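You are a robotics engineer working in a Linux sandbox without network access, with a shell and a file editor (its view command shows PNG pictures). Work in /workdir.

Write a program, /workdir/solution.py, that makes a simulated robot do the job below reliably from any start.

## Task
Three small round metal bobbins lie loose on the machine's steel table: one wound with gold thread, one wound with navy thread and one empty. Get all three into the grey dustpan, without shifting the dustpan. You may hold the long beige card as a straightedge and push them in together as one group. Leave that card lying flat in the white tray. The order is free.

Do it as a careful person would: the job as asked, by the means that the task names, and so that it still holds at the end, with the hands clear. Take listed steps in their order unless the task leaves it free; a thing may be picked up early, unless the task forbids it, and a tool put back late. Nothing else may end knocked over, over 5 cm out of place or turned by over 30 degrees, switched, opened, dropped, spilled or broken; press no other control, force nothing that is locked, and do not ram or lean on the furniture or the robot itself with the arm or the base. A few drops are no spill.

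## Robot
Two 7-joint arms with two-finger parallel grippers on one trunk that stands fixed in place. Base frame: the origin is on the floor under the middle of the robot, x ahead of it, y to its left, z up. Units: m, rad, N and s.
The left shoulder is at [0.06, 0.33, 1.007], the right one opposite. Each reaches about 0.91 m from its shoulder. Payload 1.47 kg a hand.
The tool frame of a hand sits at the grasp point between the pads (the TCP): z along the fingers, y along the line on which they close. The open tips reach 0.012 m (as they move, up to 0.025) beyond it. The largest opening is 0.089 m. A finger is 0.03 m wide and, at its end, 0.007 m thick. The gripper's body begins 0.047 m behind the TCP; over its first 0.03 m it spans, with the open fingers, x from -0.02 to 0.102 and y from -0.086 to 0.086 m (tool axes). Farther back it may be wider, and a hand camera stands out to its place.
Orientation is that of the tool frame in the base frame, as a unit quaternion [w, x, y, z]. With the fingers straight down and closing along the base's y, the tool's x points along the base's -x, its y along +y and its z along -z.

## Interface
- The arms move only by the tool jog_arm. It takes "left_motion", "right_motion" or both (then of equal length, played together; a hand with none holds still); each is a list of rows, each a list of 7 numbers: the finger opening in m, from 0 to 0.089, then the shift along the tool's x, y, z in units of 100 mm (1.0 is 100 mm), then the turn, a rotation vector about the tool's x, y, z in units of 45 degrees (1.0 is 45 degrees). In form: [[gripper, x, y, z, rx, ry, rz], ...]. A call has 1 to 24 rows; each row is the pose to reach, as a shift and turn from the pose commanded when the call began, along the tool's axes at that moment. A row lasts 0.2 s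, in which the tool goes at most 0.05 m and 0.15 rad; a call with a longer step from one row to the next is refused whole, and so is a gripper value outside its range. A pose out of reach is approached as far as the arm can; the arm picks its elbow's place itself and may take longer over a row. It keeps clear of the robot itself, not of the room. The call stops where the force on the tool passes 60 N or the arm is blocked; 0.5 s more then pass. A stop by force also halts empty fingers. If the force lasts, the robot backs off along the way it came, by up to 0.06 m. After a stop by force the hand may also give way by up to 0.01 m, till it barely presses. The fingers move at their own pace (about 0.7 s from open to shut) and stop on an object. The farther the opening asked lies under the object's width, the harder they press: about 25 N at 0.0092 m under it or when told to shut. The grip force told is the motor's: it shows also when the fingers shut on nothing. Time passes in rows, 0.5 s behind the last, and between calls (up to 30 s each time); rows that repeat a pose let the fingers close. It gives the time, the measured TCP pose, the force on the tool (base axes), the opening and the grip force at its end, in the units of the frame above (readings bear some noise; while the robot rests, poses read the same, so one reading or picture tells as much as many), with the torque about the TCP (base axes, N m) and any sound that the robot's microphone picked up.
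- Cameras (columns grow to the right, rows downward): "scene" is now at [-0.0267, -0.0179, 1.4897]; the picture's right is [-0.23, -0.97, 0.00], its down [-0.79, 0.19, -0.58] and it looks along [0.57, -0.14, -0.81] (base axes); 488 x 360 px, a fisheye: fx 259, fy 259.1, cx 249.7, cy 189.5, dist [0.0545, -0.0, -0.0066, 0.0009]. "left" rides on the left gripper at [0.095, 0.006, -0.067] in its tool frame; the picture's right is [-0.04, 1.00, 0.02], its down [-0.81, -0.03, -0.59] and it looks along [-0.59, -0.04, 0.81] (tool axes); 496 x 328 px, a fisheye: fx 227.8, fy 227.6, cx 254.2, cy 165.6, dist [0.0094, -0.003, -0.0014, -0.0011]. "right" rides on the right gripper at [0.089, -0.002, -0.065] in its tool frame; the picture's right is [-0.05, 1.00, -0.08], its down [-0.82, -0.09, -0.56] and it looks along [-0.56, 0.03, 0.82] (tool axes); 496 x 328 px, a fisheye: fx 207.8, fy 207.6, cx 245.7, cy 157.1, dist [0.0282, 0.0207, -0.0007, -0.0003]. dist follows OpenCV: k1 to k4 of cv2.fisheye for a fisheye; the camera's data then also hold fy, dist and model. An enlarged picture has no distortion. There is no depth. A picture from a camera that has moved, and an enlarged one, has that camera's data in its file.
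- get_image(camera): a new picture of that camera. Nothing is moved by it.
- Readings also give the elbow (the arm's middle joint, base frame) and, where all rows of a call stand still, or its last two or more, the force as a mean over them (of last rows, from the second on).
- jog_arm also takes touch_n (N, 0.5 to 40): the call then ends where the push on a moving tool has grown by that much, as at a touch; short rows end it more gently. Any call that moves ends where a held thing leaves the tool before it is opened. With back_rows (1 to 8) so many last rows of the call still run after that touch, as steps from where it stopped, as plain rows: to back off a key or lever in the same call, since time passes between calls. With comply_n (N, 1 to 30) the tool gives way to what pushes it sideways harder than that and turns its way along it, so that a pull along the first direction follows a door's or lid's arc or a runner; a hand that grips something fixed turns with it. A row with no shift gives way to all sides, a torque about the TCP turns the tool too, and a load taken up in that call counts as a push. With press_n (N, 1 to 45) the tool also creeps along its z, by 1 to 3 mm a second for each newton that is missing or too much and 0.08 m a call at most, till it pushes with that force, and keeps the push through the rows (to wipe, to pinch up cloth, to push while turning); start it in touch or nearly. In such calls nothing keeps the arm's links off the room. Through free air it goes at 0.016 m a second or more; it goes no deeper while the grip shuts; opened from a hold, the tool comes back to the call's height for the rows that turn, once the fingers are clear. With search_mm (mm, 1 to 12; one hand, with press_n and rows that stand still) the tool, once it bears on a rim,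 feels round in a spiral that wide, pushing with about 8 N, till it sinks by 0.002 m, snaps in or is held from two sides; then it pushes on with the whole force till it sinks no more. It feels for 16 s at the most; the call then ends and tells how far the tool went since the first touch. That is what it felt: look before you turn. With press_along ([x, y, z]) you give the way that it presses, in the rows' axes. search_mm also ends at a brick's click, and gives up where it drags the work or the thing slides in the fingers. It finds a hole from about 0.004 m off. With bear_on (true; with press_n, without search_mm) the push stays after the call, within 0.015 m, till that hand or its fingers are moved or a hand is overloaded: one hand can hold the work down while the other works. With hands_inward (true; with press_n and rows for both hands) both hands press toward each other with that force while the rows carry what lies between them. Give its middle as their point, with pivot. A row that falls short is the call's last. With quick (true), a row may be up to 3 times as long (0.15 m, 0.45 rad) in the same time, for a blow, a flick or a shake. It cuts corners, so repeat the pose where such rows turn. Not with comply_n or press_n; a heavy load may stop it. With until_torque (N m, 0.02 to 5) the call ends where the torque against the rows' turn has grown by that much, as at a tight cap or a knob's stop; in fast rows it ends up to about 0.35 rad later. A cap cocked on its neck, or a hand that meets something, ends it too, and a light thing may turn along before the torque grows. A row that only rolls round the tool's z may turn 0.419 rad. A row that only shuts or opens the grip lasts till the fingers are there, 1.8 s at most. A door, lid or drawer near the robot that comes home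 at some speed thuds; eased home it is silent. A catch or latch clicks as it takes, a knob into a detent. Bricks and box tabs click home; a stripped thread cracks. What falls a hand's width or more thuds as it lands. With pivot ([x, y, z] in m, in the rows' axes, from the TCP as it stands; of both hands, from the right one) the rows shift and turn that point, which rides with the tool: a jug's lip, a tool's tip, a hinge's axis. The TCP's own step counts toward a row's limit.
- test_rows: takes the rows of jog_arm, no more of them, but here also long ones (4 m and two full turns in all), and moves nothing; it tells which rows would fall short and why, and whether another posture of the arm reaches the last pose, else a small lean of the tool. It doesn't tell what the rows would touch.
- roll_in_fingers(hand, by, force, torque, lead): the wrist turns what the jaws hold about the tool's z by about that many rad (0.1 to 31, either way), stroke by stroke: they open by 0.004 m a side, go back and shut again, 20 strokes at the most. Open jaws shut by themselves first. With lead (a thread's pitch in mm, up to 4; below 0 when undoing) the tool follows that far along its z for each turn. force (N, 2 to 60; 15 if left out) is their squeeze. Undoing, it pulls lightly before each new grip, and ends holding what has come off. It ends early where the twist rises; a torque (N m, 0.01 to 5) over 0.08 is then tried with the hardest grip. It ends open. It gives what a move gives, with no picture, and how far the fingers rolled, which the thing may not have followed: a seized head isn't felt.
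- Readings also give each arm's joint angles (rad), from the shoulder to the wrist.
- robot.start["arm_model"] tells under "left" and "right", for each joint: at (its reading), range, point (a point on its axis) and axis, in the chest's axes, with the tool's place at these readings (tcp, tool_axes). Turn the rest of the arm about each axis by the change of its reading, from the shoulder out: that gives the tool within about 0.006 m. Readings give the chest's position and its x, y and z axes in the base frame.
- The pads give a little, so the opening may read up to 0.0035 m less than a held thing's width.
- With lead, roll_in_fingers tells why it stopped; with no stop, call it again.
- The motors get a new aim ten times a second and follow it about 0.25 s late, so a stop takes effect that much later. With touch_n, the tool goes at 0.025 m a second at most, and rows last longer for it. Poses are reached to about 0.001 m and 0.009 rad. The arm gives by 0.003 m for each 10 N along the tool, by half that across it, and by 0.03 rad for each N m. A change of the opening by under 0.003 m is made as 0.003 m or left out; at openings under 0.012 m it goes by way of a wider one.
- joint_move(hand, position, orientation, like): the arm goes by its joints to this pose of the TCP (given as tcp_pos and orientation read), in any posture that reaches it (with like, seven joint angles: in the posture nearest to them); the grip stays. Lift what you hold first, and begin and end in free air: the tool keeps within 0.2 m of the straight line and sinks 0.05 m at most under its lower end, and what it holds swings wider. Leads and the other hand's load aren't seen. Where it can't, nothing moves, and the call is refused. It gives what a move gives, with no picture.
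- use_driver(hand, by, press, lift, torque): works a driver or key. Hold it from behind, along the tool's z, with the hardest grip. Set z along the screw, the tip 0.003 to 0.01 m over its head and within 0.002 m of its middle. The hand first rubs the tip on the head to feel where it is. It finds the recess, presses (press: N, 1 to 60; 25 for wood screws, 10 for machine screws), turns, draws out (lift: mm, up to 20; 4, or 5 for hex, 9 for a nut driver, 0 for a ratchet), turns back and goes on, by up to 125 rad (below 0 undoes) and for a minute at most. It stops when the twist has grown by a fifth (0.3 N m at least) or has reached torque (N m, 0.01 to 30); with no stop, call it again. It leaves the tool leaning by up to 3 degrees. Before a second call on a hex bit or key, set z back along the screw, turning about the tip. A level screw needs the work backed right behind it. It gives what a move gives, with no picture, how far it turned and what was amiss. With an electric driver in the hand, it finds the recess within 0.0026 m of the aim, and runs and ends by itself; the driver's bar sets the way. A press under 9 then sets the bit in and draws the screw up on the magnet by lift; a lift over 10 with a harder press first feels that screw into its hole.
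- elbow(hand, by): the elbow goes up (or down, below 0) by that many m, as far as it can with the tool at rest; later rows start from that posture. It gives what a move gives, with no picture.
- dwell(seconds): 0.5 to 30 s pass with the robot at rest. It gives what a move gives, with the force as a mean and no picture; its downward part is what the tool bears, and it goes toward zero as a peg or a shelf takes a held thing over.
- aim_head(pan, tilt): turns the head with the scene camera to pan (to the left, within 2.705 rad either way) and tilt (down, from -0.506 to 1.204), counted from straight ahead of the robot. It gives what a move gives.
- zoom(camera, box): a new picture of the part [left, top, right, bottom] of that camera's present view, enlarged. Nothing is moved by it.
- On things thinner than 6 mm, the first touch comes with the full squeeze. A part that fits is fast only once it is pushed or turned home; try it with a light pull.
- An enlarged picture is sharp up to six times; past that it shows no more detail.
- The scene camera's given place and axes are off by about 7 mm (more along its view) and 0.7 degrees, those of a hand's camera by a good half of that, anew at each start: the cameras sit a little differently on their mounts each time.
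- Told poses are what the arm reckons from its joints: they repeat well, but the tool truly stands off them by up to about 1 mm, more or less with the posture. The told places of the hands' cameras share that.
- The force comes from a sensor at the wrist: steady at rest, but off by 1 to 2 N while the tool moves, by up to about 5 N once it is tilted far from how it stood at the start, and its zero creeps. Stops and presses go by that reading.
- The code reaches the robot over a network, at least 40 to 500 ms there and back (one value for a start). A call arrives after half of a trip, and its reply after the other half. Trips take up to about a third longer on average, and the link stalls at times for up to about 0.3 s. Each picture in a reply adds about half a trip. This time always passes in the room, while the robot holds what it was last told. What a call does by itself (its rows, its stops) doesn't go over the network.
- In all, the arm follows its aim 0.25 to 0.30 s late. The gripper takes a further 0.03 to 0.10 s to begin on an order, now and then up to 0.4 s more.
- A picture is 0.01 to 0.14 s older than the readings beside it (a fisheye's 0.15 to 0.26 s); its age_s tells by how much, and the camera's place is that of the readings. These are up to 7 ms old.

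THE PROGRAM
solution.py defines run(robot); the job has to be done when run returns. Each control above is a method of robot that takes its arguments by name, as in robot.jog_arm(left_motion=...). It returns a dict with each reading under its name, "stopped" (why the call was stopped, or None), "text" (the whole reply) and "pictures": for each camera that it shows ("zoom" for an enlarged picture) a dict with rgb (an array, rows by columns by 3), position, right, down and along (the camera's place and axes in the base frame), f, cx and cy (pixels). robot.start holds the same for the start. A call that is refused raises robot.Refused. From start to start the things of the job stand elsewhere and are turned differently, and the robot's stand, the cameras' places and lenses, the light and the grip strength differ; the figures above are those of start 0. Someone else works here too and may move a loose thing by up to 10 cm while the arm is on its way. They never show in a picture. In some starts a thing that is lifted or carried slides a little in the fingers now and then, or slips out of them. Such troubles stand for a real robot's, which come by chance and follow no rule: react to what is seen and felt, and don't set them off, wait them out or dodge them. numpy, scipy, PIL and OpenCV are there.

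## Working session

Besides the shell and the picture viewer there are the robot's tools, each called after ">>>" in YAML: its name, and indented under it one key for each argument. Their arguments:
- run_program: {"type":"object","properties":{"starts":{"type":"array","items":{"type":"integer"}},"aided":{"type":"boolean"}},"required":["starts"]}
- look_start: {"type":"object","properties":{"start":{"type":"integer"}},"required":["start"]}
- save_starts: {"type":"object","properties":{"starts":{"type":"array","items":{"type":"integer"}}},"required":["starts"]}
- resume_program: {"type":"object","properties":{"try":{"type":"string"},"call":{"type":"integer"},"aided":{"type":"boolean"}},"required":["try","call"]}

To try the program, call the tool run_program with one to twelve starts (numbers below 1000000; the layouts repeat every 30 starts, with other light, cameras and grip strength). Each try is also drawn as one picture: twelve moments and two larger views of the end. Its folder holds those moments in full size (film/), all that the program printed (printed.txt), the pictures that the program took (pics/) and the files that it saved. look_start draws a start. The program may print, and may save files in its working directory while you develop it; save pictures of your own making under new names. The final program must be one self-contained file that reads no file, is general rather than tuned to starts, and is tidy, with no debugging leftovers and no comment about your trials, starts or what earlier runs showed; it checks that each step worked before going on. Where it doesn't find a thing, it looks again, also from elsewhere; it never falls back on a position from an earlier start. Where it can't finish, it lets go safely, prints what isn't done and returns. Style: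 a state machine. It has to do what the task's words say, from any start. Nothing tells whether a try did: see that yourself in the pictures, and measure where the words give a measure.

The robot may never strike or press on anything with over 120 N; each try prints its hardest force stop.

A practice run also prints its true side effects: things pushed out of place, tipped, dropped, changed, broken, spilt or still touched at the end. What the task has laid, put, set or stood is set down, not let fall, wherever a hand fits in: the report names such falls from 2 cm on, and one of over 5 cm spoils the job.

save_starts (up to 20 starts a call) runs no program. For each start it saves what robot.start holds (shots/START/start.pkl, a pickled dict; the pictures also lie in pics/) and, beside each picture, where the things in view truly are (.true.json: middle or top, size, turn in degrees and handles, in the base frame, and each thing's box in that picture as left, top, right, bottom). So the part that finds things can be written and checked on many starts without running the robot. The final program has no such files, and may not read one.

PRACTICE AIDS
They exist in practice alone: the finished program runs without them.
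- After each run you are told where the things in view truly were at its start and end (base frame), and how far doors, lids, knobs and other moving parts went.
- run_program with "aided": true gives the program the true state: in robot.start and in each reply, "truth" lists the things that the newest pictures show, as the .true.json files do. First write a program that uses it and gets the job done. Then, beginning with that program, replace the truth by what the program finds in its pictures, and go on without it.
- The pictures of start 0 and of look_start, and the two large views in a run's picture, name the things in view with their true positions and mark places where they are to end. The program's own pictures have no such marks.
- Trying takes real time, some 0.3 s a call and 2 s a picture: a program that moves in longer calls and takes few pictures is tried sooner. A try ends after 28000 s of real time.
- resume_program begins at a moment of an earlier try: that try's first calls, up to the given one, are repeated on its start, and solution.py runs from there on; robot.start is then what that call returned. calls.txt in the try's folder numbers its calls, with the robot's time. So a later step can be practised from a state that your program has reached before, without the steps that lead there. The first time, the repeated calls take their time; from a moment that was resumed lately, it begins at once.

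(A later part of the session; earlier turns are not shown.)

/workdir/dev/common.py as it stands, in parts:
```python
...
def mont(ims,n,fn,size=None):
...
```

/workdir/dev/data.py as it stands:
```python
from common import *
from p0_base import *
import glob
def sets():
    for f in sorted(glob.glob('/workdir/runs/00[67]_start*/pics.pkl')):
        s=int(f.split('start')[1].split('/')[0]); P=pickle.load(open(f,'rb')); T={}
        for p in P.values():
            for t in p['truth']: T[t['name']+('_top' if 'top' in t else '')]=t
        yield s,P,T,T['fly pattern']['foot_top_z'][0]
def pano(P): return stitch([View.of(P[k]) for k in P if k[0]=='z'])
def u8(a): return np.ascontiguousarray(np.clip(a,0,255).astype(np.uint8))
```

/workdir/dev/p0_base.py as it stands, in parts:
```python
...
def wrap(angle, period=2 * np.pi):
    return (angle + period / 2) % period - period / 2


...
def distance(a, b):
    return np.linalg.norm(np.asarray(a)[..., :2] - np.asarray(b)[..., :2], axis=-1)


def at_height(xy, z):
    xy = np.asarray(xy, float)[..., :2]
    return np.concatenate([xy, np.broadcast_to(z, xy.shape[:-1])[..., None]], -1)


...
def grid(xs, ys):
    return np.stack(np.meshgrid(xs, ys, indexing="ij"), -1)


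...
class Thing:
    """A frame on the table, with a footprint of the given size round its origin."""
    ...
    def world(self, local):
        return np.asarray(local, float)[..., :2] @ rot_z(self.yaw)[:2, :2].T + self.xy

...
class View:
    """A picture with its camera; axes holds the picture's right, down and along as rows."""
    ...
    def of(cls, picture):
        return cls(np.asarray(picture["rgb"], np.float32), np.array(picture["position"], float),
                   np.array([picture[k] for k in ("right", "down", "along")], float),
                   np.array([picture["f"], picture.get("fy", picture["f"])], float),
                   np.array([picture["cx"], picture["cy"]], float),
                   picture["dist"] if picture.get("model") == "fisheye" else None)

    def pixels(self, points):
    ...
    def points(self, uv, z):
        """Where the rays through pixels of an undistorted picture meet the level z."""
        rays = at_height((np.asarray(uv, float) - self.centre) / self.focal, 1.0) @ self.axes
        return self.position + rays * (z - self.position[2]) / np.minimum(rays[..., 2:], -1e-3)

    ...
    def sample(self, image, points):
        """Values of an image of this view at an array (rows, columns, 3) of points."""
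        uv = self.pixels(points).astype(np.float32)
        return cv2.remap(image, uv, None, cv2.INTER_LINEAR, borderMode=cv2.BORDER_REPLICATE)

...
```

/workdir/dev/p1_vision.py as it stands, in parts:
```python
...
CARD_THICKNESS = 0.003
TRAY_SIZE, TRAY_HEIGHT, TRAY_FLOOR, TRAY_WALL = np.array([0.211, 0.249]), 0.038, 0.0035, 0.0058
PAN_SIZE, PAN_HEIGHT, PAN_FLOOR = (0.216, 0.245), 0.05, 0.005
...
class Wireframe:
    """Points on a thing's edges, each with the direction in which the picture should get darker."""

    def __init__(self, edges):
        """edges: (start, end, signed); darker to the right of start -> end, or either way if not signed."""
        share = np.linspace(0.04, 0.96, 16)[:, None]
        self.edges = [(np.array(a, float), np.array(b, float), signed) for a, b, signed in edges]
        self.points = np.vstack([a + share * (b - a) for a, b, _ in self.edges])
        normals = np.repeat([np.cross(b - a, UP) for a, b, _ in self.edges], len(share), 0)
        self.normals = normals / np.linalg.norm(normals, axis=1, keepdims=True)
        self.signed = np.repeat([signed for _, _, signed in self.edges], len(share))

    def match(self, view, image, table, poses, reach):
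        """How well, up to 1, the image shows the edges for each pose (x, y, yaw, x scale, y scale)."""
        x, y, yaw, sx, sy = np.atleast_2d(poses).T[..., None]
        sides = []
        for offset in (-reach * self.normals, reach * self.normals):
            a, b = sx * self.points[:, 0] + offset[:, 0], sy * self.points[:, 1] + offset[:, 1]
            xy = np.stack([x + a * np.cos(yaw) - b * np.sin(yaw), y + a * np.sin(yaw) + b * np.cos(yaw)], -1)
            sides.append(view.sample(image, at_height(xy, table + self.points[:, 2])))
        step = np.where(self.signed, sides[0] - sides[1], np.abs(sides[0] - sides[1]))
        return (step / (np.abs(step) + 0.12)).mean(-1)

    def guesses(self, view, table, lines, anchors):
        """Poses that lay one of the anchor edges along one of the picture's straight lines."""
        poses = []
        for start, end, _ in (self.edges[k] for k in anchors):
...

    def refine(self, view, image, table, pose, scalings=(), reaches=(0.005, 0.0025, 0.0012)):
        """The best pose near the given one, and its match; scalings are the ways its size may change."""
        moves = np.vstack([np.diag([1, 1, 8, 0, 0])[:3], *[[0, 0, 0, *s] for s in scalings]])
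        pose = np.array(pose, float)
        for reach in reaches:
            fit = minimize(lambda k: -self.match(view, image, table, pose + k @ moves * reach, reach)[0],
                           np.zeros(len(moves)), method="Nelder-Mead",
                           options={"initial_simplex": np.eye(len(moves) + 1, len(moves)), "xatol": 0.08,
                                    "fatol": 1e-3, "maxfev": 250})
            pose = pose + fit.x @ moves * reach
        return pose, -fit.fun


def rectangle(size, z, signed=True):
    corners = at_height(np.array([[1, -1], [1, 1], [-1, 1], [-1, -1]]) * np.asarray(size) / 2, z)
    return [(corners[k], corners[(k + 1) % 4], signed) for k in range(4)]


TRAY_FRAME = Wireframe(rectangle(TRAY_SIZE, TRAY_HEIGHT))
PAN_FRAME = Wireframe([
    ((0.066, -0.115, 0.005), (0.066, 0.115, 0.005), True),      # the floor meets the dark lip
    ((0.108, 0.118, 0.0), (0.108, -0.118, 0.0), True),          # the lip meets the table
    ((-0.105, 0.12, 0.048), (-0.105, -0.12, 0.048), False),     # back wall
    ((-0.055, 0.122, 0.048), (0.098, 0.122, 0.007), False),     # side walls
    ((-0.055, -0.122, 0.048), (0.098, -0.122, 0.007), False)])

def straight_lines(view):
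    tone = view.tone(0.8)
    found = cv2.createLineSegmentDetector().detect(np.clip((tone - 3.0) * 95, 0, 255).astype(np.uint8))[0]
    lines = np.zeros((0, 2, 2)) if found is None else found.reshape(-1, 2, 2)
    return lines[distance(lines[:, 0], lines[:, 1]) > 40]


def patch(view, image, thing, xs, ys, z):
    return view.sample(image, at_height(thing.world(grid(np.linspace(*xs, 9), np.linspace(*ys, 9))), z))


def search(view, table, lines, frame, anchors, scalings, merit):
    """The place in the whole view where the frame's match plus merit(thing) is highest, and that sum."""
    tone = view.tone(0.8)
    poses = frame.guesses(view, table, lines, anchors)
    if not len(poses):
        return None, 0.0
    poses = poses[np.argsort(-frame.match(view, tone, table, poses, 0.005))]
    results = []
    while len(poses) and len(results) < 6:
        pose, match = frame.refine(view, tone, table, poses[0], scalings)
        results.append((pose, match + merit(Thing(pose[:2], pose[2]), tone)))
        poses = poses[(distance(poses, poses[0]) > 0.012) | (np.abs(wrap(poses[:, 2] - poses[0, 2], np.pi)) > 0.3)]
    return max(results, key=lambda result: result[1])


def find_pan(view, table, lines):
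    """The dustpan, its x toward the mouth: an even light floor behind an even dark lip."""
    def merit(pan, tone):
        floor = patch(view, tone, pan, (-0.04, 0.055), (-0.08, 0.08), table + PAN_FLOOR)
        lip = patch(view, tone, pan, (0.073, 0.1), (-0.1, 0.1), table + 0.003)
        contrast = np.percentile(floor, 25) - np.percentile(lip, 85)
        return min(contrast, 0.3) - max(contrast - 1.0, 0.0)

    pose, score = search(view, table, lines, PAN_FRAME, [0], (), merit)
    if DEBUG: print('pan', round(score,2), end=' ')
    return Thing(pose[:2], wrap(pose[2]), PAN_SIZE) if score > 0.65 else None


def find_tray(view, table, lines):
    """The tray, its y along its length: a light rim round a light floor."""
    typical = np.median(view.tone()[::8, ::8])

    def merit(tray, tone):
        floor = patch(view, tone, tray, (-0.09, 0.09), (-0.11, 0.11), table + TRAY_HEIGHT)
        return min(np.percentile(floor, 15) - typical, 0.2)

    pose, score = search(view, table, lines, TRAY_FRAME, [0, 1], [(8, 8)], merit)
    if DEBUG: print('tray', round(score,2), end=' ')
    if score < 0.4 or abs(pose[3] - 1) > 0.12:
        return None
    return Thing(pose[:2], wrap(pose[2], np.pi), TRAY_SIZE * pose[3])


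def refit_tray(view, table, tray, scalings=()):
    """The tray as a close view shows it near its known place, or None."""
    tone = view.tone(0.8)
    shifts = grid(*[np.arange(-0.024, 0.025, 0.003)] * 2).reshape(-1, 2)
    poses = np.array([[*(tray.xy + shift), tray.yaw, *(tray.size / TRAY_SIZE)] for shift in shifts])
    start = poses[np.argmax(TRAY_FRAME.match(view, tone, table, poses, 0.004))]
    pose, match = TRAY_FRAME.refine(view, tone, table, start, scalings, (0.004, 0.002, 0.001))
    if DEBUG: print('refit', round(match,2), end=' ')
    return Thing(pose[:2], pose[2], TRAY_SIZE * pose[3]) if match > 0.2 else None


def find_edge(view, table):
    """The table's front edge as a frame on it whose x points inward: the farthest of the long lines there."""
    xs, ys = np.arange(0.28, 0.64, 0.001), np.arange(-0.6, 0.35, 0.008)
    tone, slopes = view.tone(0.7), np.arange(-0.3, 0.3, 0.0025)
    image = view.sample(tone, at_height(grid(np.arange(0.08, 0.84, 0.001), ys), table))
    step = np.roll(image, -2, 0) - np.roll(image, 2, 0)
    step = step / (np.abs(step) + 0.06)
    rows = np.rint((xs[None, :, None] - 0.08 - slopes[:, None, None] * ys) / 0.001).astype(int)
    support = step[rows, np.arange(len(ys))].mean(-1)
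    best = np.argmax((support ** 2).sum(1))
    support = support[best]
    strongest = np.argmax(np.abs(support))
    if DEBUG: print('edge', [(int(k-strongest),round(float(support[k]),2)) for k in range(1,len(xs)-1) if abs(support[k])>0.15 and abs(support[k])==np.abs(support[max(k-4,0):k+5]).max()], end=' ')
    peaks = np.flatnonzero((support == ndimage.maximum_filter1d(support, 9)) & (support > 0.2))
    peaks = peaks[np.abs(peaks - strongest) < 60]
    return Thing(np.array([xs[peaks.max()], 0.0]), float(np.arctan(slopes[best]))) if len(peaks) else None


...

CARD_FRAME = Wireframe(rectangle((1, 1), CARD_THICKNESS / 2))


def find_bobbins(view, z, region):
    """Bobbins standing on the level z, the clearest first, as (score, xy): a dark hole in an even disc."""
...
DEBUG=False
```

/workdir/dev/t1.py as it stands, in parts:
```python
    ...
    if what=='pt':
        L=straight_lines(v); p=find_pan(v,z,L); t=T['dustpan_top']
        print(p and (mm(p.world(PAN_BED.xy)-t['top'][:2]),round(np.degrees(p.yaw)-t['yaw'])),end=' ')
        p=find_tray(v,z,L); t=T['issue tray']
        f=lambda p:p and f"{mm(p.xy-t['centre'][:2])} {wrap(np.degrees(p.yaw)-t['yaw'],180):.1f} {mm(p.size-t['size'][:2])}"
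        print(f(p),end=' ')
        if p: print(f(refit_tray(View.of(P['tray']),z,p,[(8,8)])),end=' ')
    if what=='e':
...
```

View /workdir/dev/a.png

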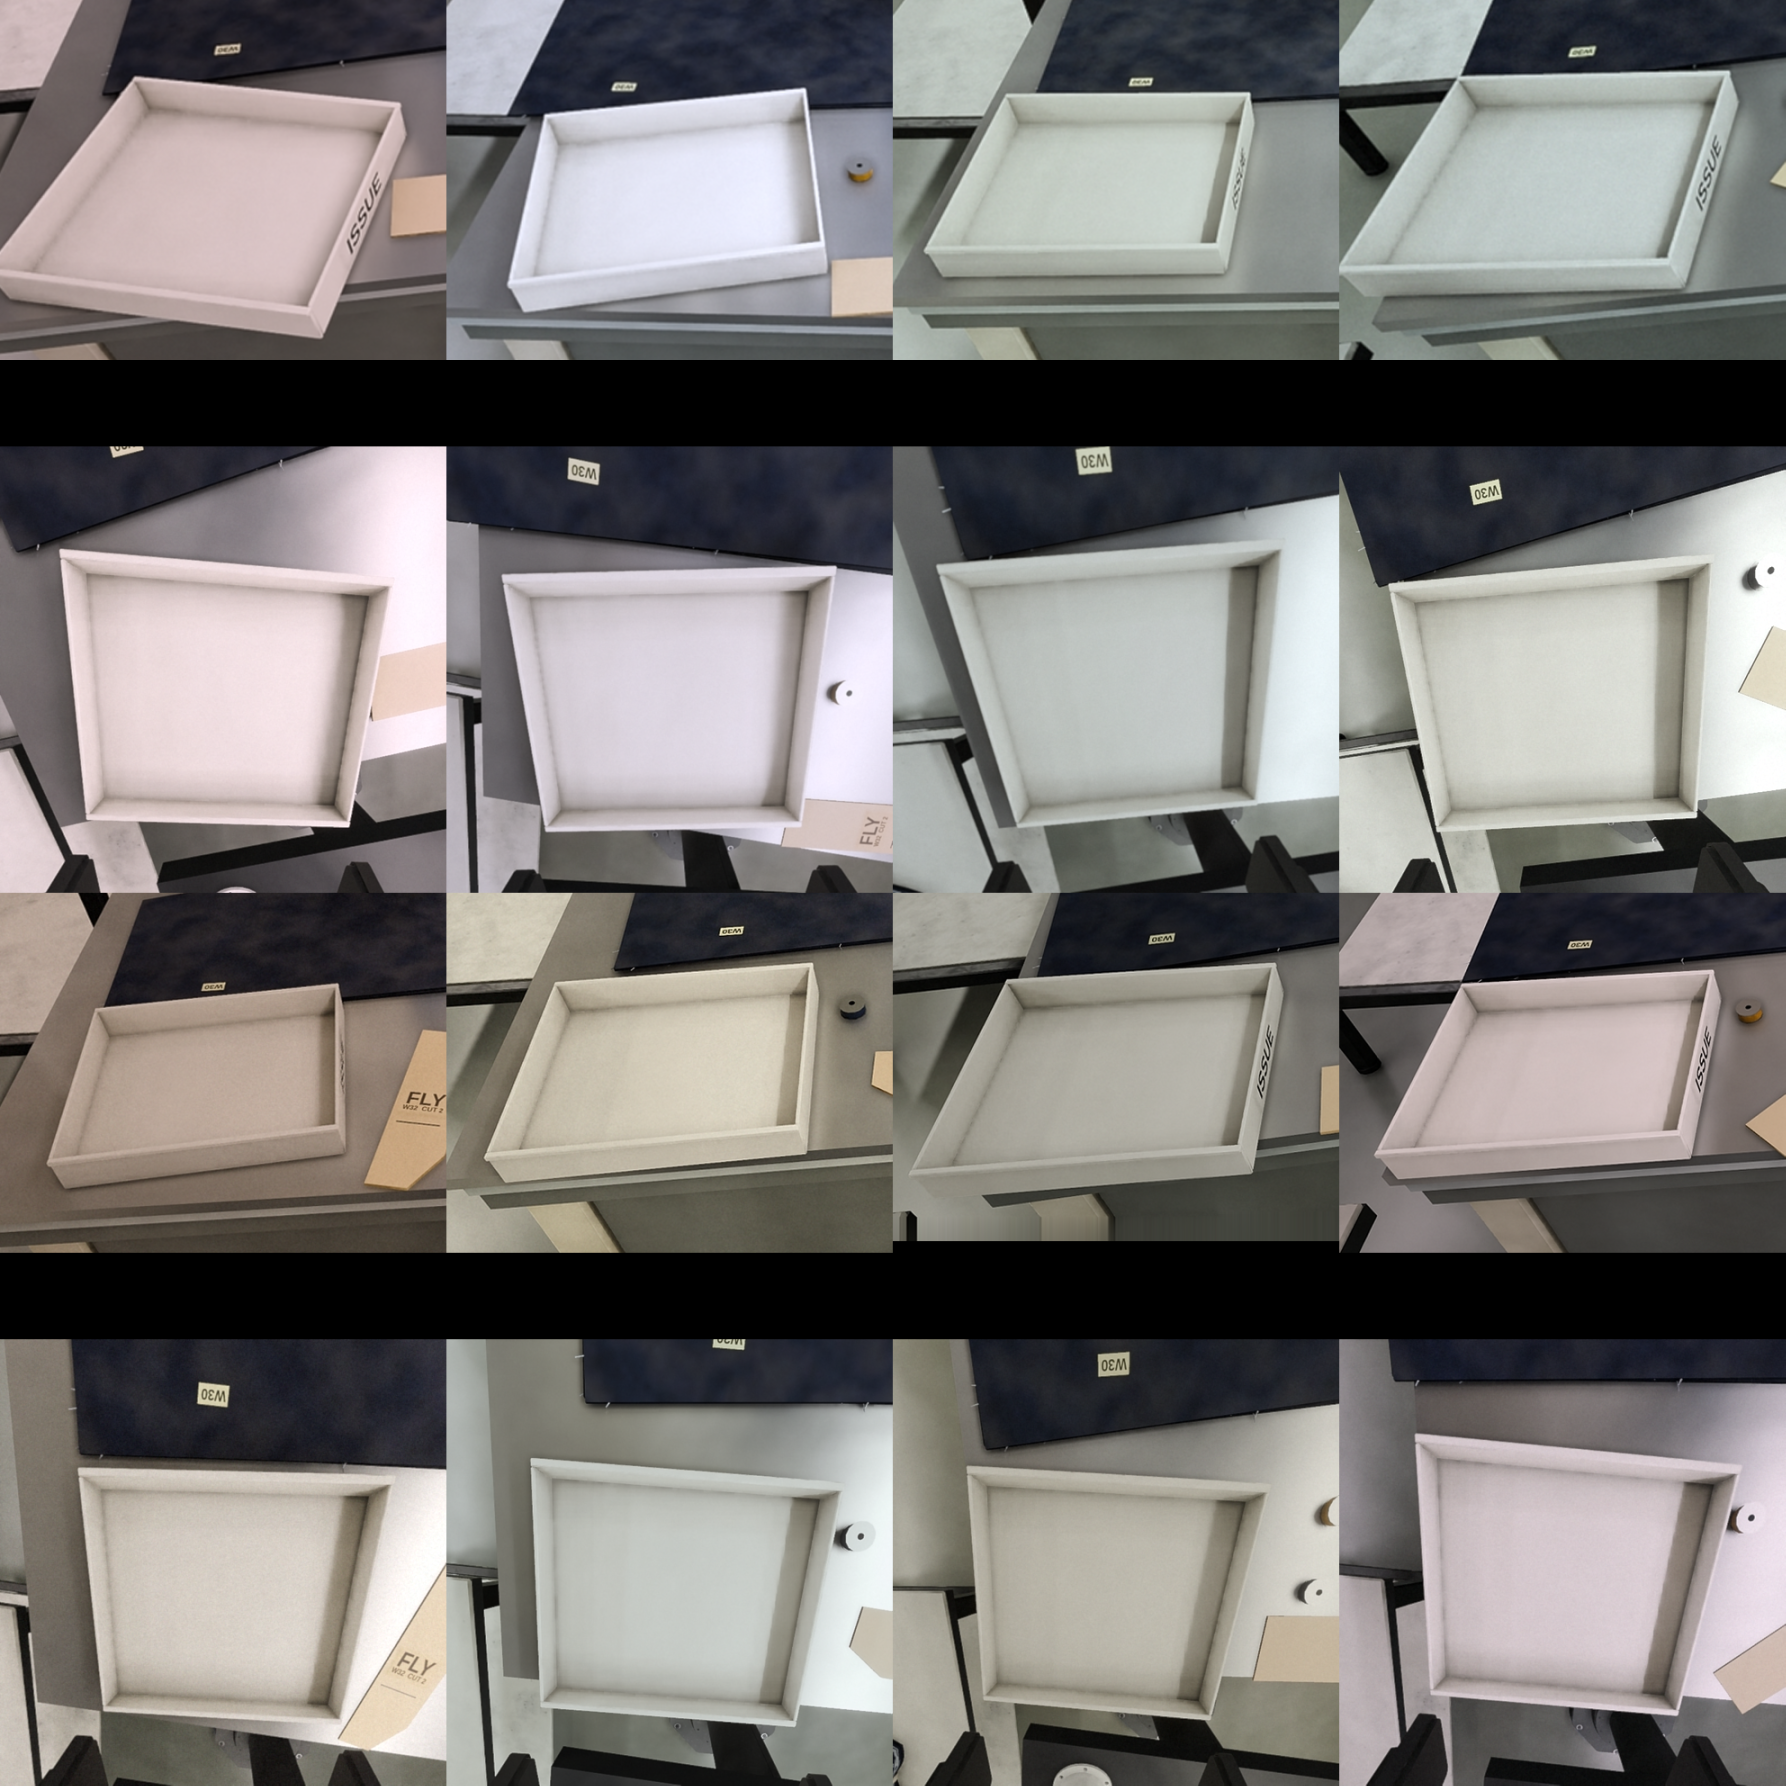

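```bash
cd /workdir/dev && python3 - <<'E'
s=open('p1_vision.py').read()
s=s.replace('''    def __init__(self, edges):
        """edges: (start, end, signed); darker to the right of start -> end, or either way if not signed."""
        share = np.linspace(0.04, 0.96, 16)[:, None]
        self.edges = [(np.array(a, float), np.array(b, float), signed) for a, b, signed in edges]
''','''    def __init__(self, edges):
        """edges: (start, end, kind). A "step" is darker to the right of start -> end, a "line" on either
        side; a "wall" is a step that lies at the wall's foot when the camera sees the wall's outer face."""
        share = np.linspace(0.04, 0.96, 16)[:, None]
        self.edges = [(np.array(a, float), np.array(b, float), kind) for a, b, kind in edges]
''')
s=s.replace('''        self.signed = np.repeat([signed for _, _, signed in self.edges], len(share))
''','''        self.kinds = np.repeat([kind for _, _, kind in self.edges], len(share))
''')
old=s[s.index("        x, y, yaw, sx, sy = np.atleast_2d(poses)"):s.index("        return (step / (np.abs(step) + 0.12)).mean(-1)")]
s=s.replace(old,'''        x, y, yaw, sx, sy = np.atleast_2d(poses).T[..., None]

        def turned(a, b):
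            return np.stack([a * np.cos(yaw) - b * np.sin(yaw), a * np.sin(yaw) + b * np.cos(yaw)], -1)

        xy = np.stack([x, y], -1) + turned(sx * self.points[:, 0], sy * self.points[:, 1])
        normals = turned(*self.normals.T[:2])
        at_foot = (self.kinds == "wall") & (((view.position[:2] - xy) * normals).sum(-1) > 0)
        z = table + np.where(at_foot, 0, self.points[:, 2])
        light, dark = (view.sample(image, at_height(xy + side * normals, z)) for side in (-reach, reach))
        step = np.where(self.kinds == "line", np.abs(light - dark), light - dark)
''')
s=s.replace('''def rectangle(size, z, signed=True):''','''def rectangle(size, z, kind):''').replace("corners[(k + 1) % 4], signed)","corners[(k + 1) % 4], kind)")
s=s.replace('''TRAY_FRAME = Wireframe(rectangle(TRAY_SIZE, TRAY_HEIGHT))
''','''CARD_FRAME = Wireframe(rectangle((1, 1), CARD_THICKNESS / 2, "step"))
TRAY_INSIDE = [(b, a, kind) for a, b, kind in rectangle(TRAY_SIZE - 2 * TRAY_WALL, TRAY_HEIGHT, "step")]
TRAY_FRAME = Wireframe(rectangle(TRAY_SIZE, TRAY_HEIGHT, "wall"))
TRAY_RIM = Wireframe(rectangle(TRAY_SIZE, TRAY_HEIGHT, "line") + TRAY_INSIDE)
''')
s=s.replace('''CARD_FRAME = Wireframe(rectangle((1, 1), CARD_THICKNESS / 2))


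''','')
s=s.replace("0.005), True)","0.005), \"step\")").replace("0.0), True)","0.0), \"step\")").replace("), False)","), \"line\")")
s=s.replace("start = poses[np.argmax(TRAY_FRAME.match(view, tone, table, poses, 0.004))]","start = poses[np.argmax(TRAY_RIM.match(view, tone, table, poses, 0.003))]").replace("pose, match = TRAY_FRAME.refine(view, tone, table, start, scalings, (0.004, 0.002, 0.001))","pose, match = TRAY_RIM.refine(view, tone, table, start, scalings, (0.003, 0.002, 0.001))")
s=s.replace("TRAY_FRAME, [0, 1], [(8, 8)], merit)","TRAY_FRAME, [0, 1], [(4, 4)], merit)")
open('p1_vision.py','w').write(s)
E
python3 t1.py pt
```

```text
30 pan 0.98 (array([-16,   1]), 1) tray 1.0 [-14   4] 0.3 [2 3] refit 0.4 [ 2 19] 0.4 [4 5] 0.5s
31 pan 0.96 (array([-12, -17]), 0) tray 0.86 [-18 -16] 0.6 [-3 -3] refit 0.36 [-9  0] -0.2 [-3 -4] 0.5s
32 pan 0.87 (array([ 11, -11]), 0) tray 0.81 [16 -7] -0.5 [3 3] refit 0.39 [6 4] -0.2 [1 2] 0.5s
33 pan 0.95 (array([-23,  -4]), -1) tray 0.71 [-6 -2] -0.6 [-7 -8] refit 0.32 [5 0] -0.3 [-13 -15] 0.5s
34 pan 0.86 (array([-10,   3]), 0) tray 0.98 [-8  8] -0.1 [3 3] refit 0.4 [-3 -2] -0.2 [2 2] 0.5s
35 pan 0.86 (array([-8,  0]), 1) tray 0.78 [-39   0] 89.7 [-1 -2] refit 0.31 [-14  14] 89.6 [-3 -4] 0.5s
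36 pan 0.74 (array([-3, 20]), 0) tray 0.95 [ 6 11] -0.5 [-1 -1] refit 0.42 [-10   2] -0.1 [0 0] 0.5s
37 pan 0.98 (array([10, 10]), 1) tray 0.92 [6 8] 1.0 [-1 -2] refit 0.36 [-1  5] -0.0 [1 0] 0.5s
38 pan 0.9 (array([-5,  4]), 1) tray 0.74 [-15   4] 0.1 [10 11] refit 0.32 [-2  8] -0.4 [13 14] 0.5s
39 pan 0.87 (array([12, -3]), 0) tray 0.88 [9 5] 0.3 [3 4] refit 0.4 [4 9] -0.4 [5 7] 0.5s
40 pan 1.01 (array([-3,  7]), 0) tray 0.9 [-5  5] 0.6 [-2 -2] refit 0.39 [7 1] 0.2 [3 3] 0.5s
41 pan 0.92 (array([ 5, -8]), 0) tray 0.93 [10 -7] 0.1 [-1  0] refit 0.42 [0 9] -0.1 [1 2] 0.5s
42 pan 0.95 (array([5, 9]), 1) tray 0.96 [-4 10] 0.7 [0 0] refit 0.46 [ 4 -7] -0.5 [3 3] 0.5s
43 pan 0.96 (array([-3,  9]), 1) tray 1.01 [ 0 11] -0.1 [1 2] refit 0.45 [-3  7] -0.1 [3 4] 0.5s
44 pan 0.9 (array([10,  1]), 0) tray 0.85 [10  3] 0.4 [2 2] refit 0.4 [ 0 -2] -0.1 [0 0] 0.5s
46 pan 0.83 (array([ 3, -4]), -1) tray 0.99 [14  3] -1.0 [3 4] refit 0.45 [-2 -6] -0.4 [7 9] 0.5s
47 pan 0.8 (array([ 1, -7]), 0) tray 0.79 [10 29] 0.0 [-17 -20] refit 0.31 [2 4] 0.3 [-15 -17] 0.5s
48 pan 0.84 (array([14, -5]), 0) tray 0.95 [9 8] 0.7 [5 6] refit 0.46 [ 2 -3] -0.2 [ 9 11] 0.6s
49 pan 0.88 (array([ 3, -5]), 1) tray 1.02 [ 4 -1] -0.4 [0 0] refit 0.44 [-5 -2] -0.3 [2 2] 0.5s
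50 pan 0.84 (array([-6, -8]), 0) tray 0.98 [5 2] -1.2 [4 5] refit 0.45 [-1  1] -0.8 [2 2] 0.6s
51 pan 0.81 (array([17, -7]), 1) tray 0.96 [ 3 -2] 1.7 [-1 -2] refit 0.45 [1 9] 0.3 [1 1] 0.5s
53 pan 0.95 (array([10,  1]), 0) tray 0.93 [11  0] 0.4 [ 0 -1] refit 0.45 [ 0 -6] -0.3 [3 3] 0.5s
54 pan 0.81 (array([ 19, -16]), 0) tray 0.98 [13 -2] 0.2 [5 6] refit 0.48 [-1  2] -0.7 [6 7] 0.5s
57 pan 0.95 (array([ 1, -4]), 0) tray 0.95 [ 7 -3] -0.7 [-1 -2] refit 0.47 [2 2] -0.4 [3 2] 0.5s
```

```bash
cd /workdir/dev && cat > v1.py <<'E'
from data import *
from p1_vision import *
import sys
A=[];Bb=[]
def draw(v,p,z,col):
    im=u8(v.rgb)
    for e in rectangle(p.size,0,''):
        a,b=[tuple((v.pixels(at_height(p.world(k),z+TRAY_HEIGHT))*16).astype(int).tolist()) for k in e[:2]]
        cv2.line(im,a,b,col,1,cv2.LINE_AA,4)
    return im
for i,(s,P,T,z) in enumerate(sets()):
    if str(s) not in sys.argv: continue
    v=pano(P); t=T['issue tray']; c=v.pixels(np.array(t['centre'])).astype(int)
    print(s,t['size'],t['yaw'],t['centre'],T['issue tray_top'])
    p=find_tray(v,z,straight_lines(v)); h=View.of(P['tray']); q=refit_tray(h,z,p,[(4,4)])
    im=np.pad(draw(v,p,z,(255,0,0)),((250,250),(250,250),(0,0)))
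    A.append(im[c[1]+250-248:c[1]+250+248,c[0]:c[0]+496]); Bb.append(draw(h,q,z,(255,0,0)))
mont(A+Bb,len(A),'a.png',0.8)
E
python3 v1.py 30 33 35 38 47
```

```text
30 [0.217, 0.256, 0.039] -14.0 [0.492, 0.264, 0.942] {'name': 'issue tray', 'top': [0.492, 0.264, 0.925], 'size': [0.205, 0.245], 'yaw': -14.0}
33 [0.218, 0.257, 0.04] 5.0 [0.587, 0.176, 0.949] {'name': 'issue tray', 'top': [0.587, 0.176, 0.933], 'size': [0.206, 0.245], 'yaw': 5.0}
35 [0.207, 0.245, 0.038] 7.0 [0.538, 0.414, 0.937] {'name': 'issue tray', 'top': [0.538, 0.414, 0.921], 'size': [0.196, 0.233], 'yaw': 7.0}
38 [0.207, 0.245, 0.038] 86.0 [0.608, 0.228, 0.944] {'name': 'issue tray', 'top': [0.608, 0.228, 0.928], 'size': [0.196, 0.234], 'yaw': 86.0}
47 [0.218, 0.257, 0.04] -161.0 [0.465, 0.297, 0.941] {'name': 'issue tray', 'top': [0.465, 0.297, 0.925], 'size': [0.206, 0.245], 'yaw': -161.0}
```

View /workdir/dev/a.png

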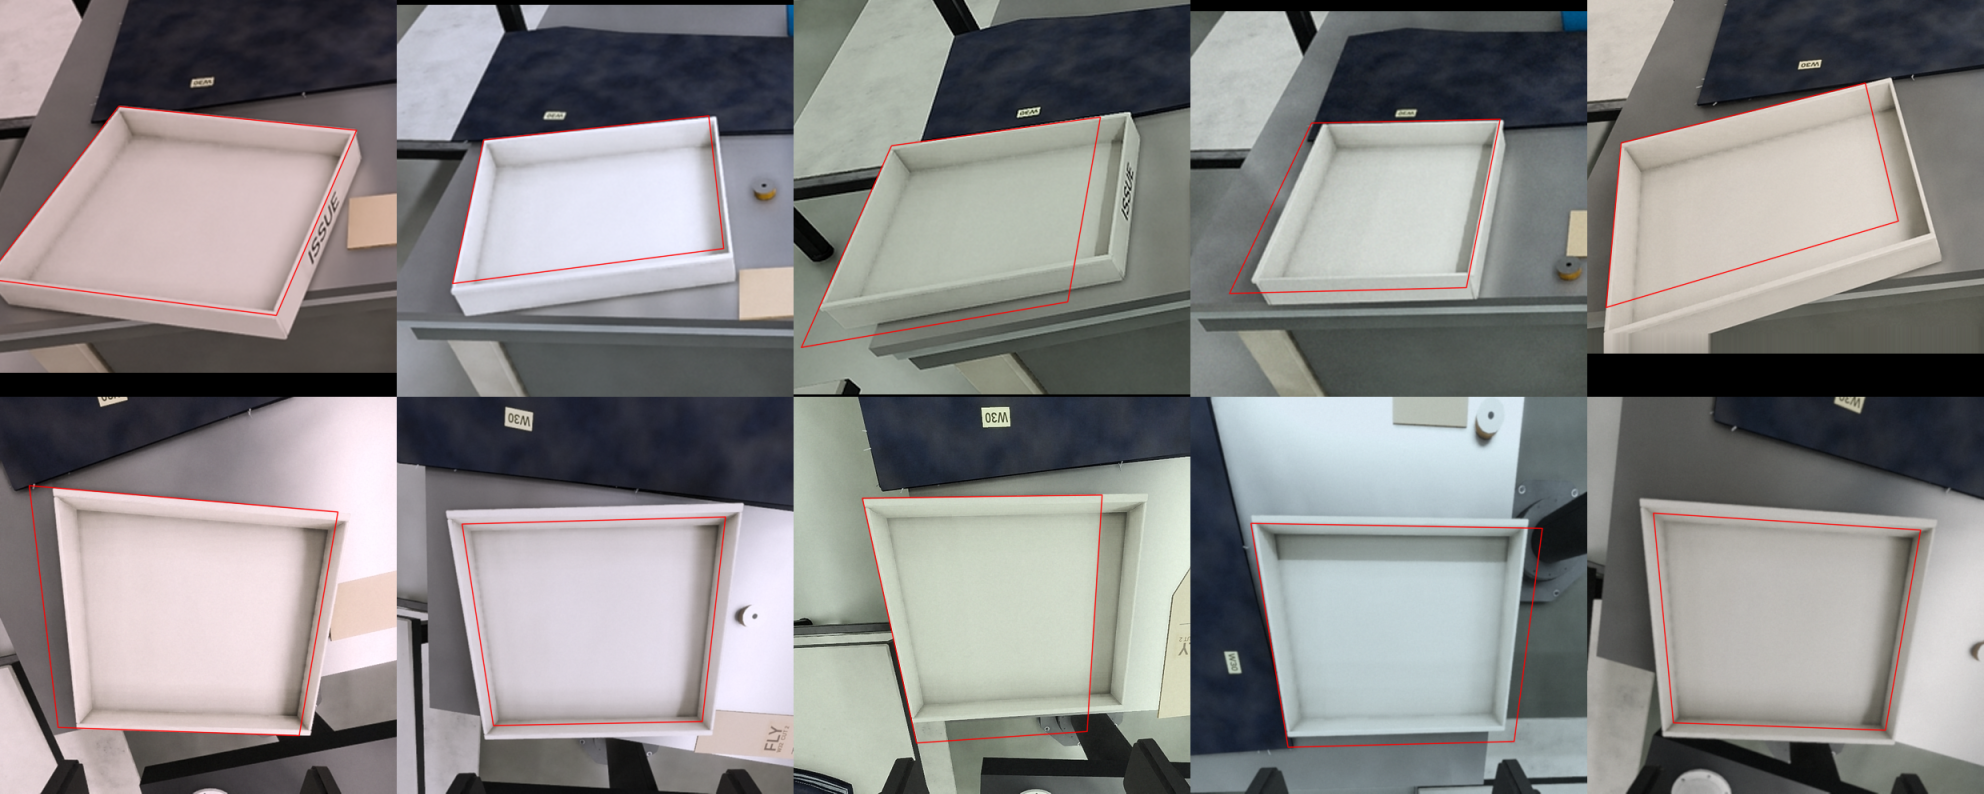

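```bash
cd /workdir/dev && python3 - <<'E'
s=open('p1_vision.py').read()
s=s.replace('''    def refine(self, view''','''    def scan(self, view, image, table, pose, span, scales):
        """The best of the poses that are shifted by up to span from the given one and have one of the scales."""
        shifts = grid(*[np.arange(-span, span + 1e-6, 0.002)] * 2).reshape(-1, 2)
        poses = np.vstack([np.c_[pose[:2] + shifts, np.tile([pose[2], k, k], (len(shifts), 1))] for k in scales])
        return poses[np.argmax(self.match(view, image, table, poses, 0.003))]

    def refine(self, view''')
s=s.replace("scalings=(), reaches=(0.005, 0.0025, 0.0012))","scalings=(), reaches=(0.003, 0.002, 0.0012))")
old=s[s.index("def search("):s.index("def find_pan(")]
s=s.replace(old,'''def search(view, table, frame, anchors, fit):
    """The best (thing, score) that fit(pose, tone) makes of the frame's likeliest poses in the whole view."""
    tone = view.tone(0.8)
    poses = frame.guesses(view, table, straight_lines(tone), anchors)
    results = [(None, 0.0)]
    if len(poses):
        poses = poses[np.argsort(-frame.match(view, tone, table, poses, 0.005))]
    while len(poses) and len(results) < 8:
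        results.append(fit(poses[0], tone))
        poses = poses[(distance(poses, poses[0]) > 0.015) | (np.abs(wrap(poses[:, 2] - poses[0, 2], np.pi)) > 0.3)]
    return max(results, key=lambda result: result[1])


''')
s=s.replace('''def straight_lines(view):
    tone = view.tone(0.8)
''','''def straight_lines(tone):
''')
old=s[s.index("def find_pan("):s.index("def find_edge(")]
s=s.replace(old,'''def find_pan(view, table):
    """The dustpan, its x toward the mouth, or None: an even light floor behind an even dark lip."""
    def fit(pose, tone):
        pose, match = PAN_FRAME.refine(view, tone, table, PAN_FRAME.scan(view, tone, table, pose, 0.008, [1]))
        pan = Thing(pose[:2], wrap(pose[2]), PAN_SIZE)
        floor = patch(view, tone, pan, (-0.04, 0.055), (-0.08, 0.08), table + PAN_FLOOR)
        lip = patch(view, tone, pan, (0.073, 0.1), (-0.1, 0.1), table + 0.003)
        contrast = np.percentile(floor, 25) - np.percentile(lip, 85)
        return pan, match + min(contrast, 0.3) - max(contrast - 1.0, 0.0)

    pan, score = search(view, table, PAN_FRAME, [0], fit)
    if DEBUG: print('pan', round(score,2), end=' ')
    return pan if score > 0.62 else None


def fit_tray(view, tone, table, frame, pose, span):
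    pose = frame.scan(view, tone, table, pose, span, np.arange(0.92, 1.09, 0.016))
    pose, match = frame.refine(view, tone, table, pose, [(6, 6)])
    return Thing(pose[:2], wrap(pose[2], np.pi), TRAY_SIZE * pose[3]), match


def find_tray(view, table):
    """The tray, its y along its length, or None: a light box on a darker ground."""
    typical = np.median(view.tone()[::8, ::8])

    def fit(pose, tone):
        tray, match = fit_tray(view, tone, table, TRAY_FRAME, pose, 0.016)
        floor = patch(view, tone, tray, (-0.09, 0.09), (-0.11, 0.11), table + TRAY_HEIGHT)
        return tray, match + min(np.percentile(floor, 15) - typical, 0.2)

    tray, score = search(view, table, TRAY_FRAME, [0, 1], fit)
    if DEBUG: print('tray', round(score,2), end=' ')
    return tray if score > 0.6 else None


def refit_tray(view, table, tray):
    """The tray as a view from above shows its rim near its known place, or None."""
    seen, match = fit_tray(view, view.tone(0.8), table, TRAY_RIM, np.array([*tray.xy, tray.yaw]), 0.034)
    if DEBUG: print('refit', round(match,2), end=' ')
    return seen if match > 0.3 else None


''')
s=s.replace("& (support > 0.2))","& (support > max(0.35, 0.55 * support.max())))")
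open('p1_vision.py','w').write(s)
s=open('t1.py').read()
s=s.replace("L=straight_lines(v); p=find_pan(v,z,L)","p=find_pan(v,z)").replace("find_tray(v,z,L)","find_tray(v,z)").replace(",z,p,[(8,8)])",",z,p)")
open('t1.py','w').write(s)
E
python3 t1.py pt; python3 t1.py e
```

```text
30 pan 0.99 (array([-16,   1]), 1) tray 1.0 [-14   4] 0.3 [2 3] refit 0.46 [-2  3] 0.5 [2 3] 1.0s
31 pan 0.96 (array([-12, -17]), 0) tray 0.85 [-18 -16] 0.6 [-3 -3] refit 0.39 [-9  0] -0.2 [-3 -4] 0.9s
32 pan 0.87 (array([ 11, -11]), 0) tray 0.81 [16 -7] -0.5 [3 3] refit 0.43 [17 10] -0.5 [-6 -7] 1.0s
33 pan 0.95 (array([-23,  -4]), -1) tray 0.99 [-11  -6] -0.8 [0 0] refit 0.44 [9 7] -0.6 [-1 -1] 0.9s
34 pan 0.88 (array([-8,  5]), 0) tray 0.98 [-9  8] -0.1 [3 3] refit 0.43 [5 4] -0.4 [-11 -14] 1.0s
35 pan 0.86 (array([-7,  1]), 1) tray 0.78 [-39   0] 89.8 [-1 -2] refit 0.3 [-25  -8] -89.7 [20 23] 0.9s
36 pan 0.76 (array([-7, 18]), -1) tray 0.95 [ 6 11] -0.5 [-1 -1] refit 0.5 [-5 16] -0.2 [ 9 10] 1.0s
37 pan 0.99 (array([ 9, 10]), 1) tray 0.92 [6 8] 1.0 [-1 -2] refit 0.41 [10 10] -0.2 [-6 -7] 0.9s
38 pan 0.9 (array([-5,  3]), 0) tray 1.0 [-8 -4] 0.2 [-4 -5] refit 0.49 [3 0] -0.3 [1 0] 0.9s
39 pan 0.91 (array([ 7, -3]), 1) tray 0.88 [9 5] 0.3 [3 4] refit 0.47 [11  3] -0.5 [-10 -11] 0.9s
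40 pan 1.01 (array([-3,  7]), 0) tray 0.9 [-5  5] 0.6 [-2 -2] refit 0.48 [ 3 -2] 0.1 [10 11] 1.0s
41 pan 0.94 (array([ 6, -8]), 0) tray 0.93 [10 -7] 0.1 [-1  0] refit 0.44 [-4  4] 0.2 [-7 -7] 0.9s
42 pan 0.95 (array([5, 9]), 1) tray 0.96 [-4 10] 0.7 [0 0] refit 0.49 [ 4 -7] -0.6 [3 3] 1.0s
43 pan 0.96 (array([-3,  9]), 1) tray 1.01 [ 0 11] -0.1 [1 1] refit 0.47 [-6  2] 0.0 [-4 -5] 0.9s
44 pan 0.9 (array([10,  1]), 0) tray 0.85 [10  3] 0.4 [2 3] refit 0.44 [ 4 -5] -0.3 [8 9] 1.0s
46 pan 0.82 (array([ 5, -4]), -2) tray 0.99 [14  3] -1.0 [3 3] refit 0.48 [-2 -6] -0.4 [7 8] 1.0s
47 pan 0.8 (array([ 1, -7]), 0) tray 0.91 [ 0 12] 0.0 [ 8 10] refit 0.46 [-1  0] 0.0 [12 14] 1.1s
48 pan 0.84 (array([14, -5]), 0) tray 0.95 [9 8] 0.7 [5 6] refit 0.49 [ 2 -3] -0.2 [ 9 11] 1.0s
49 pan 0.92 (array([ 2, -4]), 0) tray 1.02 [ 4 -1] -0.5 [0 0] refit 0.47 [-8  1] -0.1 [-4 -5] 1.0s
50 pan 0.84 (array([-6, -8]), 0) tray 0.98 [5 2] -1.2 [4 5] refit 0.48 [-1  1] -0.8 [2 2] 1.0s
51 pan 0.81 (array([16, -8]), 1) tray 0.96 [ 3 -2] 1.7 [-1 -2] refit 0.48 [8 2] 0.2 [-13 -15] 1.0s
53 pan 0.95 (array([10,  1]), 0) tray 0.93 [11  0] 0.5 [ 0 -1] refit 0.48 [ 0 -6] -0.2 [3 3] 0.9s
54 pan 0.81 (array([ 19, -16]), 0) tray 0.98 [12 -2] 0.2 [5 5] refit 0.51 [-1  2] -0.7 [6 7] 1.0s
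57 pan 0.95 (array([ 1, -4]), 0) tray 0.95 [ 7 -3] -0.7 [-1 -2] refit 0.5 [2 2] -0.4 [3 2] 0.9s
30 edge [(-41, -0.26), (-12, 0.38), (0, 0.79), (6, -0.71), (15, 0.77), (59, 0.18), (122, -0.22), (227, -0.18)] (0.393, 2.0) 0.2s
31 edge [(-41, -0.28), (-12, 0.47), (0, 0.8), (7, -0.62), (16, 0.6), (87, -0.18), (251, -0.28)] (0.391, 2.0) 0.1s
32 edge [(-48, 0.22), (-43, -0.24), (-13, 0.43), (0, 0.77), (8, -0.44), (17, 0.52), (31, 0.29), (97, -0.15), (219, -0.18)] (0.424, 1.4) 0.1s
33 edge [(-51, 0.22), (-45, -0.25), (-14, 0.4), (0, 0.89), (7, -0.88), (17, 0.82), (193, 0.15)] (0.423, -7.3) 0.1s
34 edge [(-44, 0.22), (-11, 0.43), (0, 0.76), (7, -0.71), (17, 0.66)] (0.39, -6.8) 0.1s
35 edge [(-47, -0.24), (-14, 0.55), (0, 0.9), (8, -0.82), (19, 0.85), (29, -0.15), (187, -0.15)] (0.448, 7.4) 0.1s
36 edge [(-90, 0.16), (-52, 0.22), (-47, -0.24), (-14, 0.35), (0, 0.82), (8, -0.75), (19, 0.78), (42, 0.21)] (0.463, -4.9) 0.1s
37 edge [(-63, 0.26), (-58, -0.24), (-29, 0.44), (-16, 0.88), (-9, -0.87), (0, 0.89), (21, -0.2), (33, -0.15), (39, 0.18), (84, -0.16)] (0.411, 0.4) 0.1s
38 edge [(-94, 0.15), (-50, -0.27), (-15, 0.54), (0, 0.9), (9, -0.89), (18, 0.87), (49, 0.16), (74, 0.19), (141, -0.19)] (0.465, -4.3) 0.1s
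39 edge [(-45, 0.23), (-39, -0.23), (-12, 0.5), (0, 0.9), (6, -0.9), (15, 0.87), (30, 0.19)] (0.397, 0.9) 0.1s
40 edge [(-135, 0.15), (-53, 0.23), (-47, -0.22), (-14, 0.5), (0, 0.9), (8, -0.89), (19, 0.89), (33, -0.29), (41, 0.21), (69, 0.17)] (0.458, -4.9) 0.1s
41 edge [(-62, -0.24), (-30, 0.4), (-16, 0.55), (-9, -0.5), (0, 0.56), (61, -0.19), (130, -0.16)] (0.434, 5.1) 0.1s
42 edge [(-76, 0.22), (-69, -0.27), (-63, 0.19), (-35, 0.62), (-20, 0.91), (-11, -0.89), (0, 0.91), (110, -0.16)] (0.469, 1.4) 0.1s
43 edge [(-53, 0.21), (-48, -0.26), (-14, 0.57), (-7, -0.26), (0, 0.79), (9, -0.69), (18, 0.53), (80, -0.18), (135, -0.15)] (0.46, 3.1) 0.1s
44 edge [(-96, 0.17), (-50, -0.24), (-15, 0.44), (0, 0.85), (8, -0.73), (19, 0.57)] (0.472, 4.1) 0.1s
46 edge [(-51, 0.27), (-22, 0.55), (-7, 0.9), (0, -0.91), (9, 0.61), (41, -0.21), (94, -0.15)] (0.447, 2.9) 0.1s
47 edge [(-45, 0.23), (-37, 0.24), (-11, 0.46), (0, 0.74), (16, 0.64), (139, -0.15)] (0.397, 4.7) 0.1s
48 edge [(-91, 0.16), (-51, 0.2), (-45, -0.24), (-14, 0.31), (0, 0.51), (9, -0.31), (17, 0.43), (167, -0.18)] (0.444, -5.7) 0.2s
49 edge [(-61, -0.24), (-29, 0.46), (-17, 0.55), (-10, -0.51), (0, 0.62), (73, -0.2), (146, -0.17), (157, -0.17)] (0.427, 6.7) 0.1s
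50 edge [(-52, 0.24), (-47, -0.24), (-41, 0.25), (-14, 0.5), (0, 0.83), (7, -0.77), (18, 0.78), (53, -0.2), (60, 0.23), (130, -0.24), (197, 0.16)] (0.447, -4.6) 0.1s
51 edge [(-63, 0.28), (-57, -0.26), (-28, 0.57), (-16, 0.9), (-10, -0.88), (0, 0.91), (26, -0.16), (58, 0.16)] (0.405, 0.9) 0.1s
53 edge [(-53, 0.25), (-48, -0.27), (-15, 0.63), (0, 0.91), (7, -0.89), (17, 0.89)] (0.467, 2.0) 0.1s
54 edge [(-83, 0.18), (-52, 0.22), (-46, -0.25), (-14, 0.42), (0, 0.9), (16, 0.63), (43, -0.19), (54, 0.17)] (0.44, -2.6) 0.1s
57 edge [(-56, -0.29), (-18, 0.45), (0, 0.65), (10, -0.53), (23, 0.56)] (0.51, -4.9) 0.1s
```

```bash
cd /workdir/dev && sed -i 's/p=find_tray(v,z,straight_lines(v)); h=View.of(P\[.tray.\]); q=refit_tray(h,z,p,\[(4,4)\])/p=find_tray(v,z); h=View.of(P["tray"]); q=refit_tray(h,z,p)/; s/mont(A+Bb,len(A),.a.png.,0.8)/mont(Bb,2,"a.png",1.8)/' v1.py && python3 v1.py 32 36 39 51
```

```text
32 [0.217, 0.256, 0.039] 4.0 [0.499, 0.309, 0.944] {'name': 'issue tray', 'top': [0.499, 0.309, 0.928], 'size': [0.205, 0.244], 'yaw': 4.0}
36 [0.215, 0.254, 0.039] -4.0 [0.609, 0.238, 0.934] {'name': 'issue tray', 'top': [0.609, 0.238, 0.918], 'size': [0.203, 0.242], 'yaw': -4.0}
39 [0.214, 0.252, 0.039] -4.0 [0.508, 0.344, 0.941] {'name': 'issue tray', 'top': [0.508, 0.344, 0.925], 'size': [0.202, 0.241], 'yaw': -4.0}
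51 [0.21, 0.248, 0.038] 2.0 [0.535, 0.275, 0.936] {'name': 'issue tray', 'top': [0.535, 0.275, 0.921], 'size': [0.198, 0.236], 'yaw': 2.0}
```

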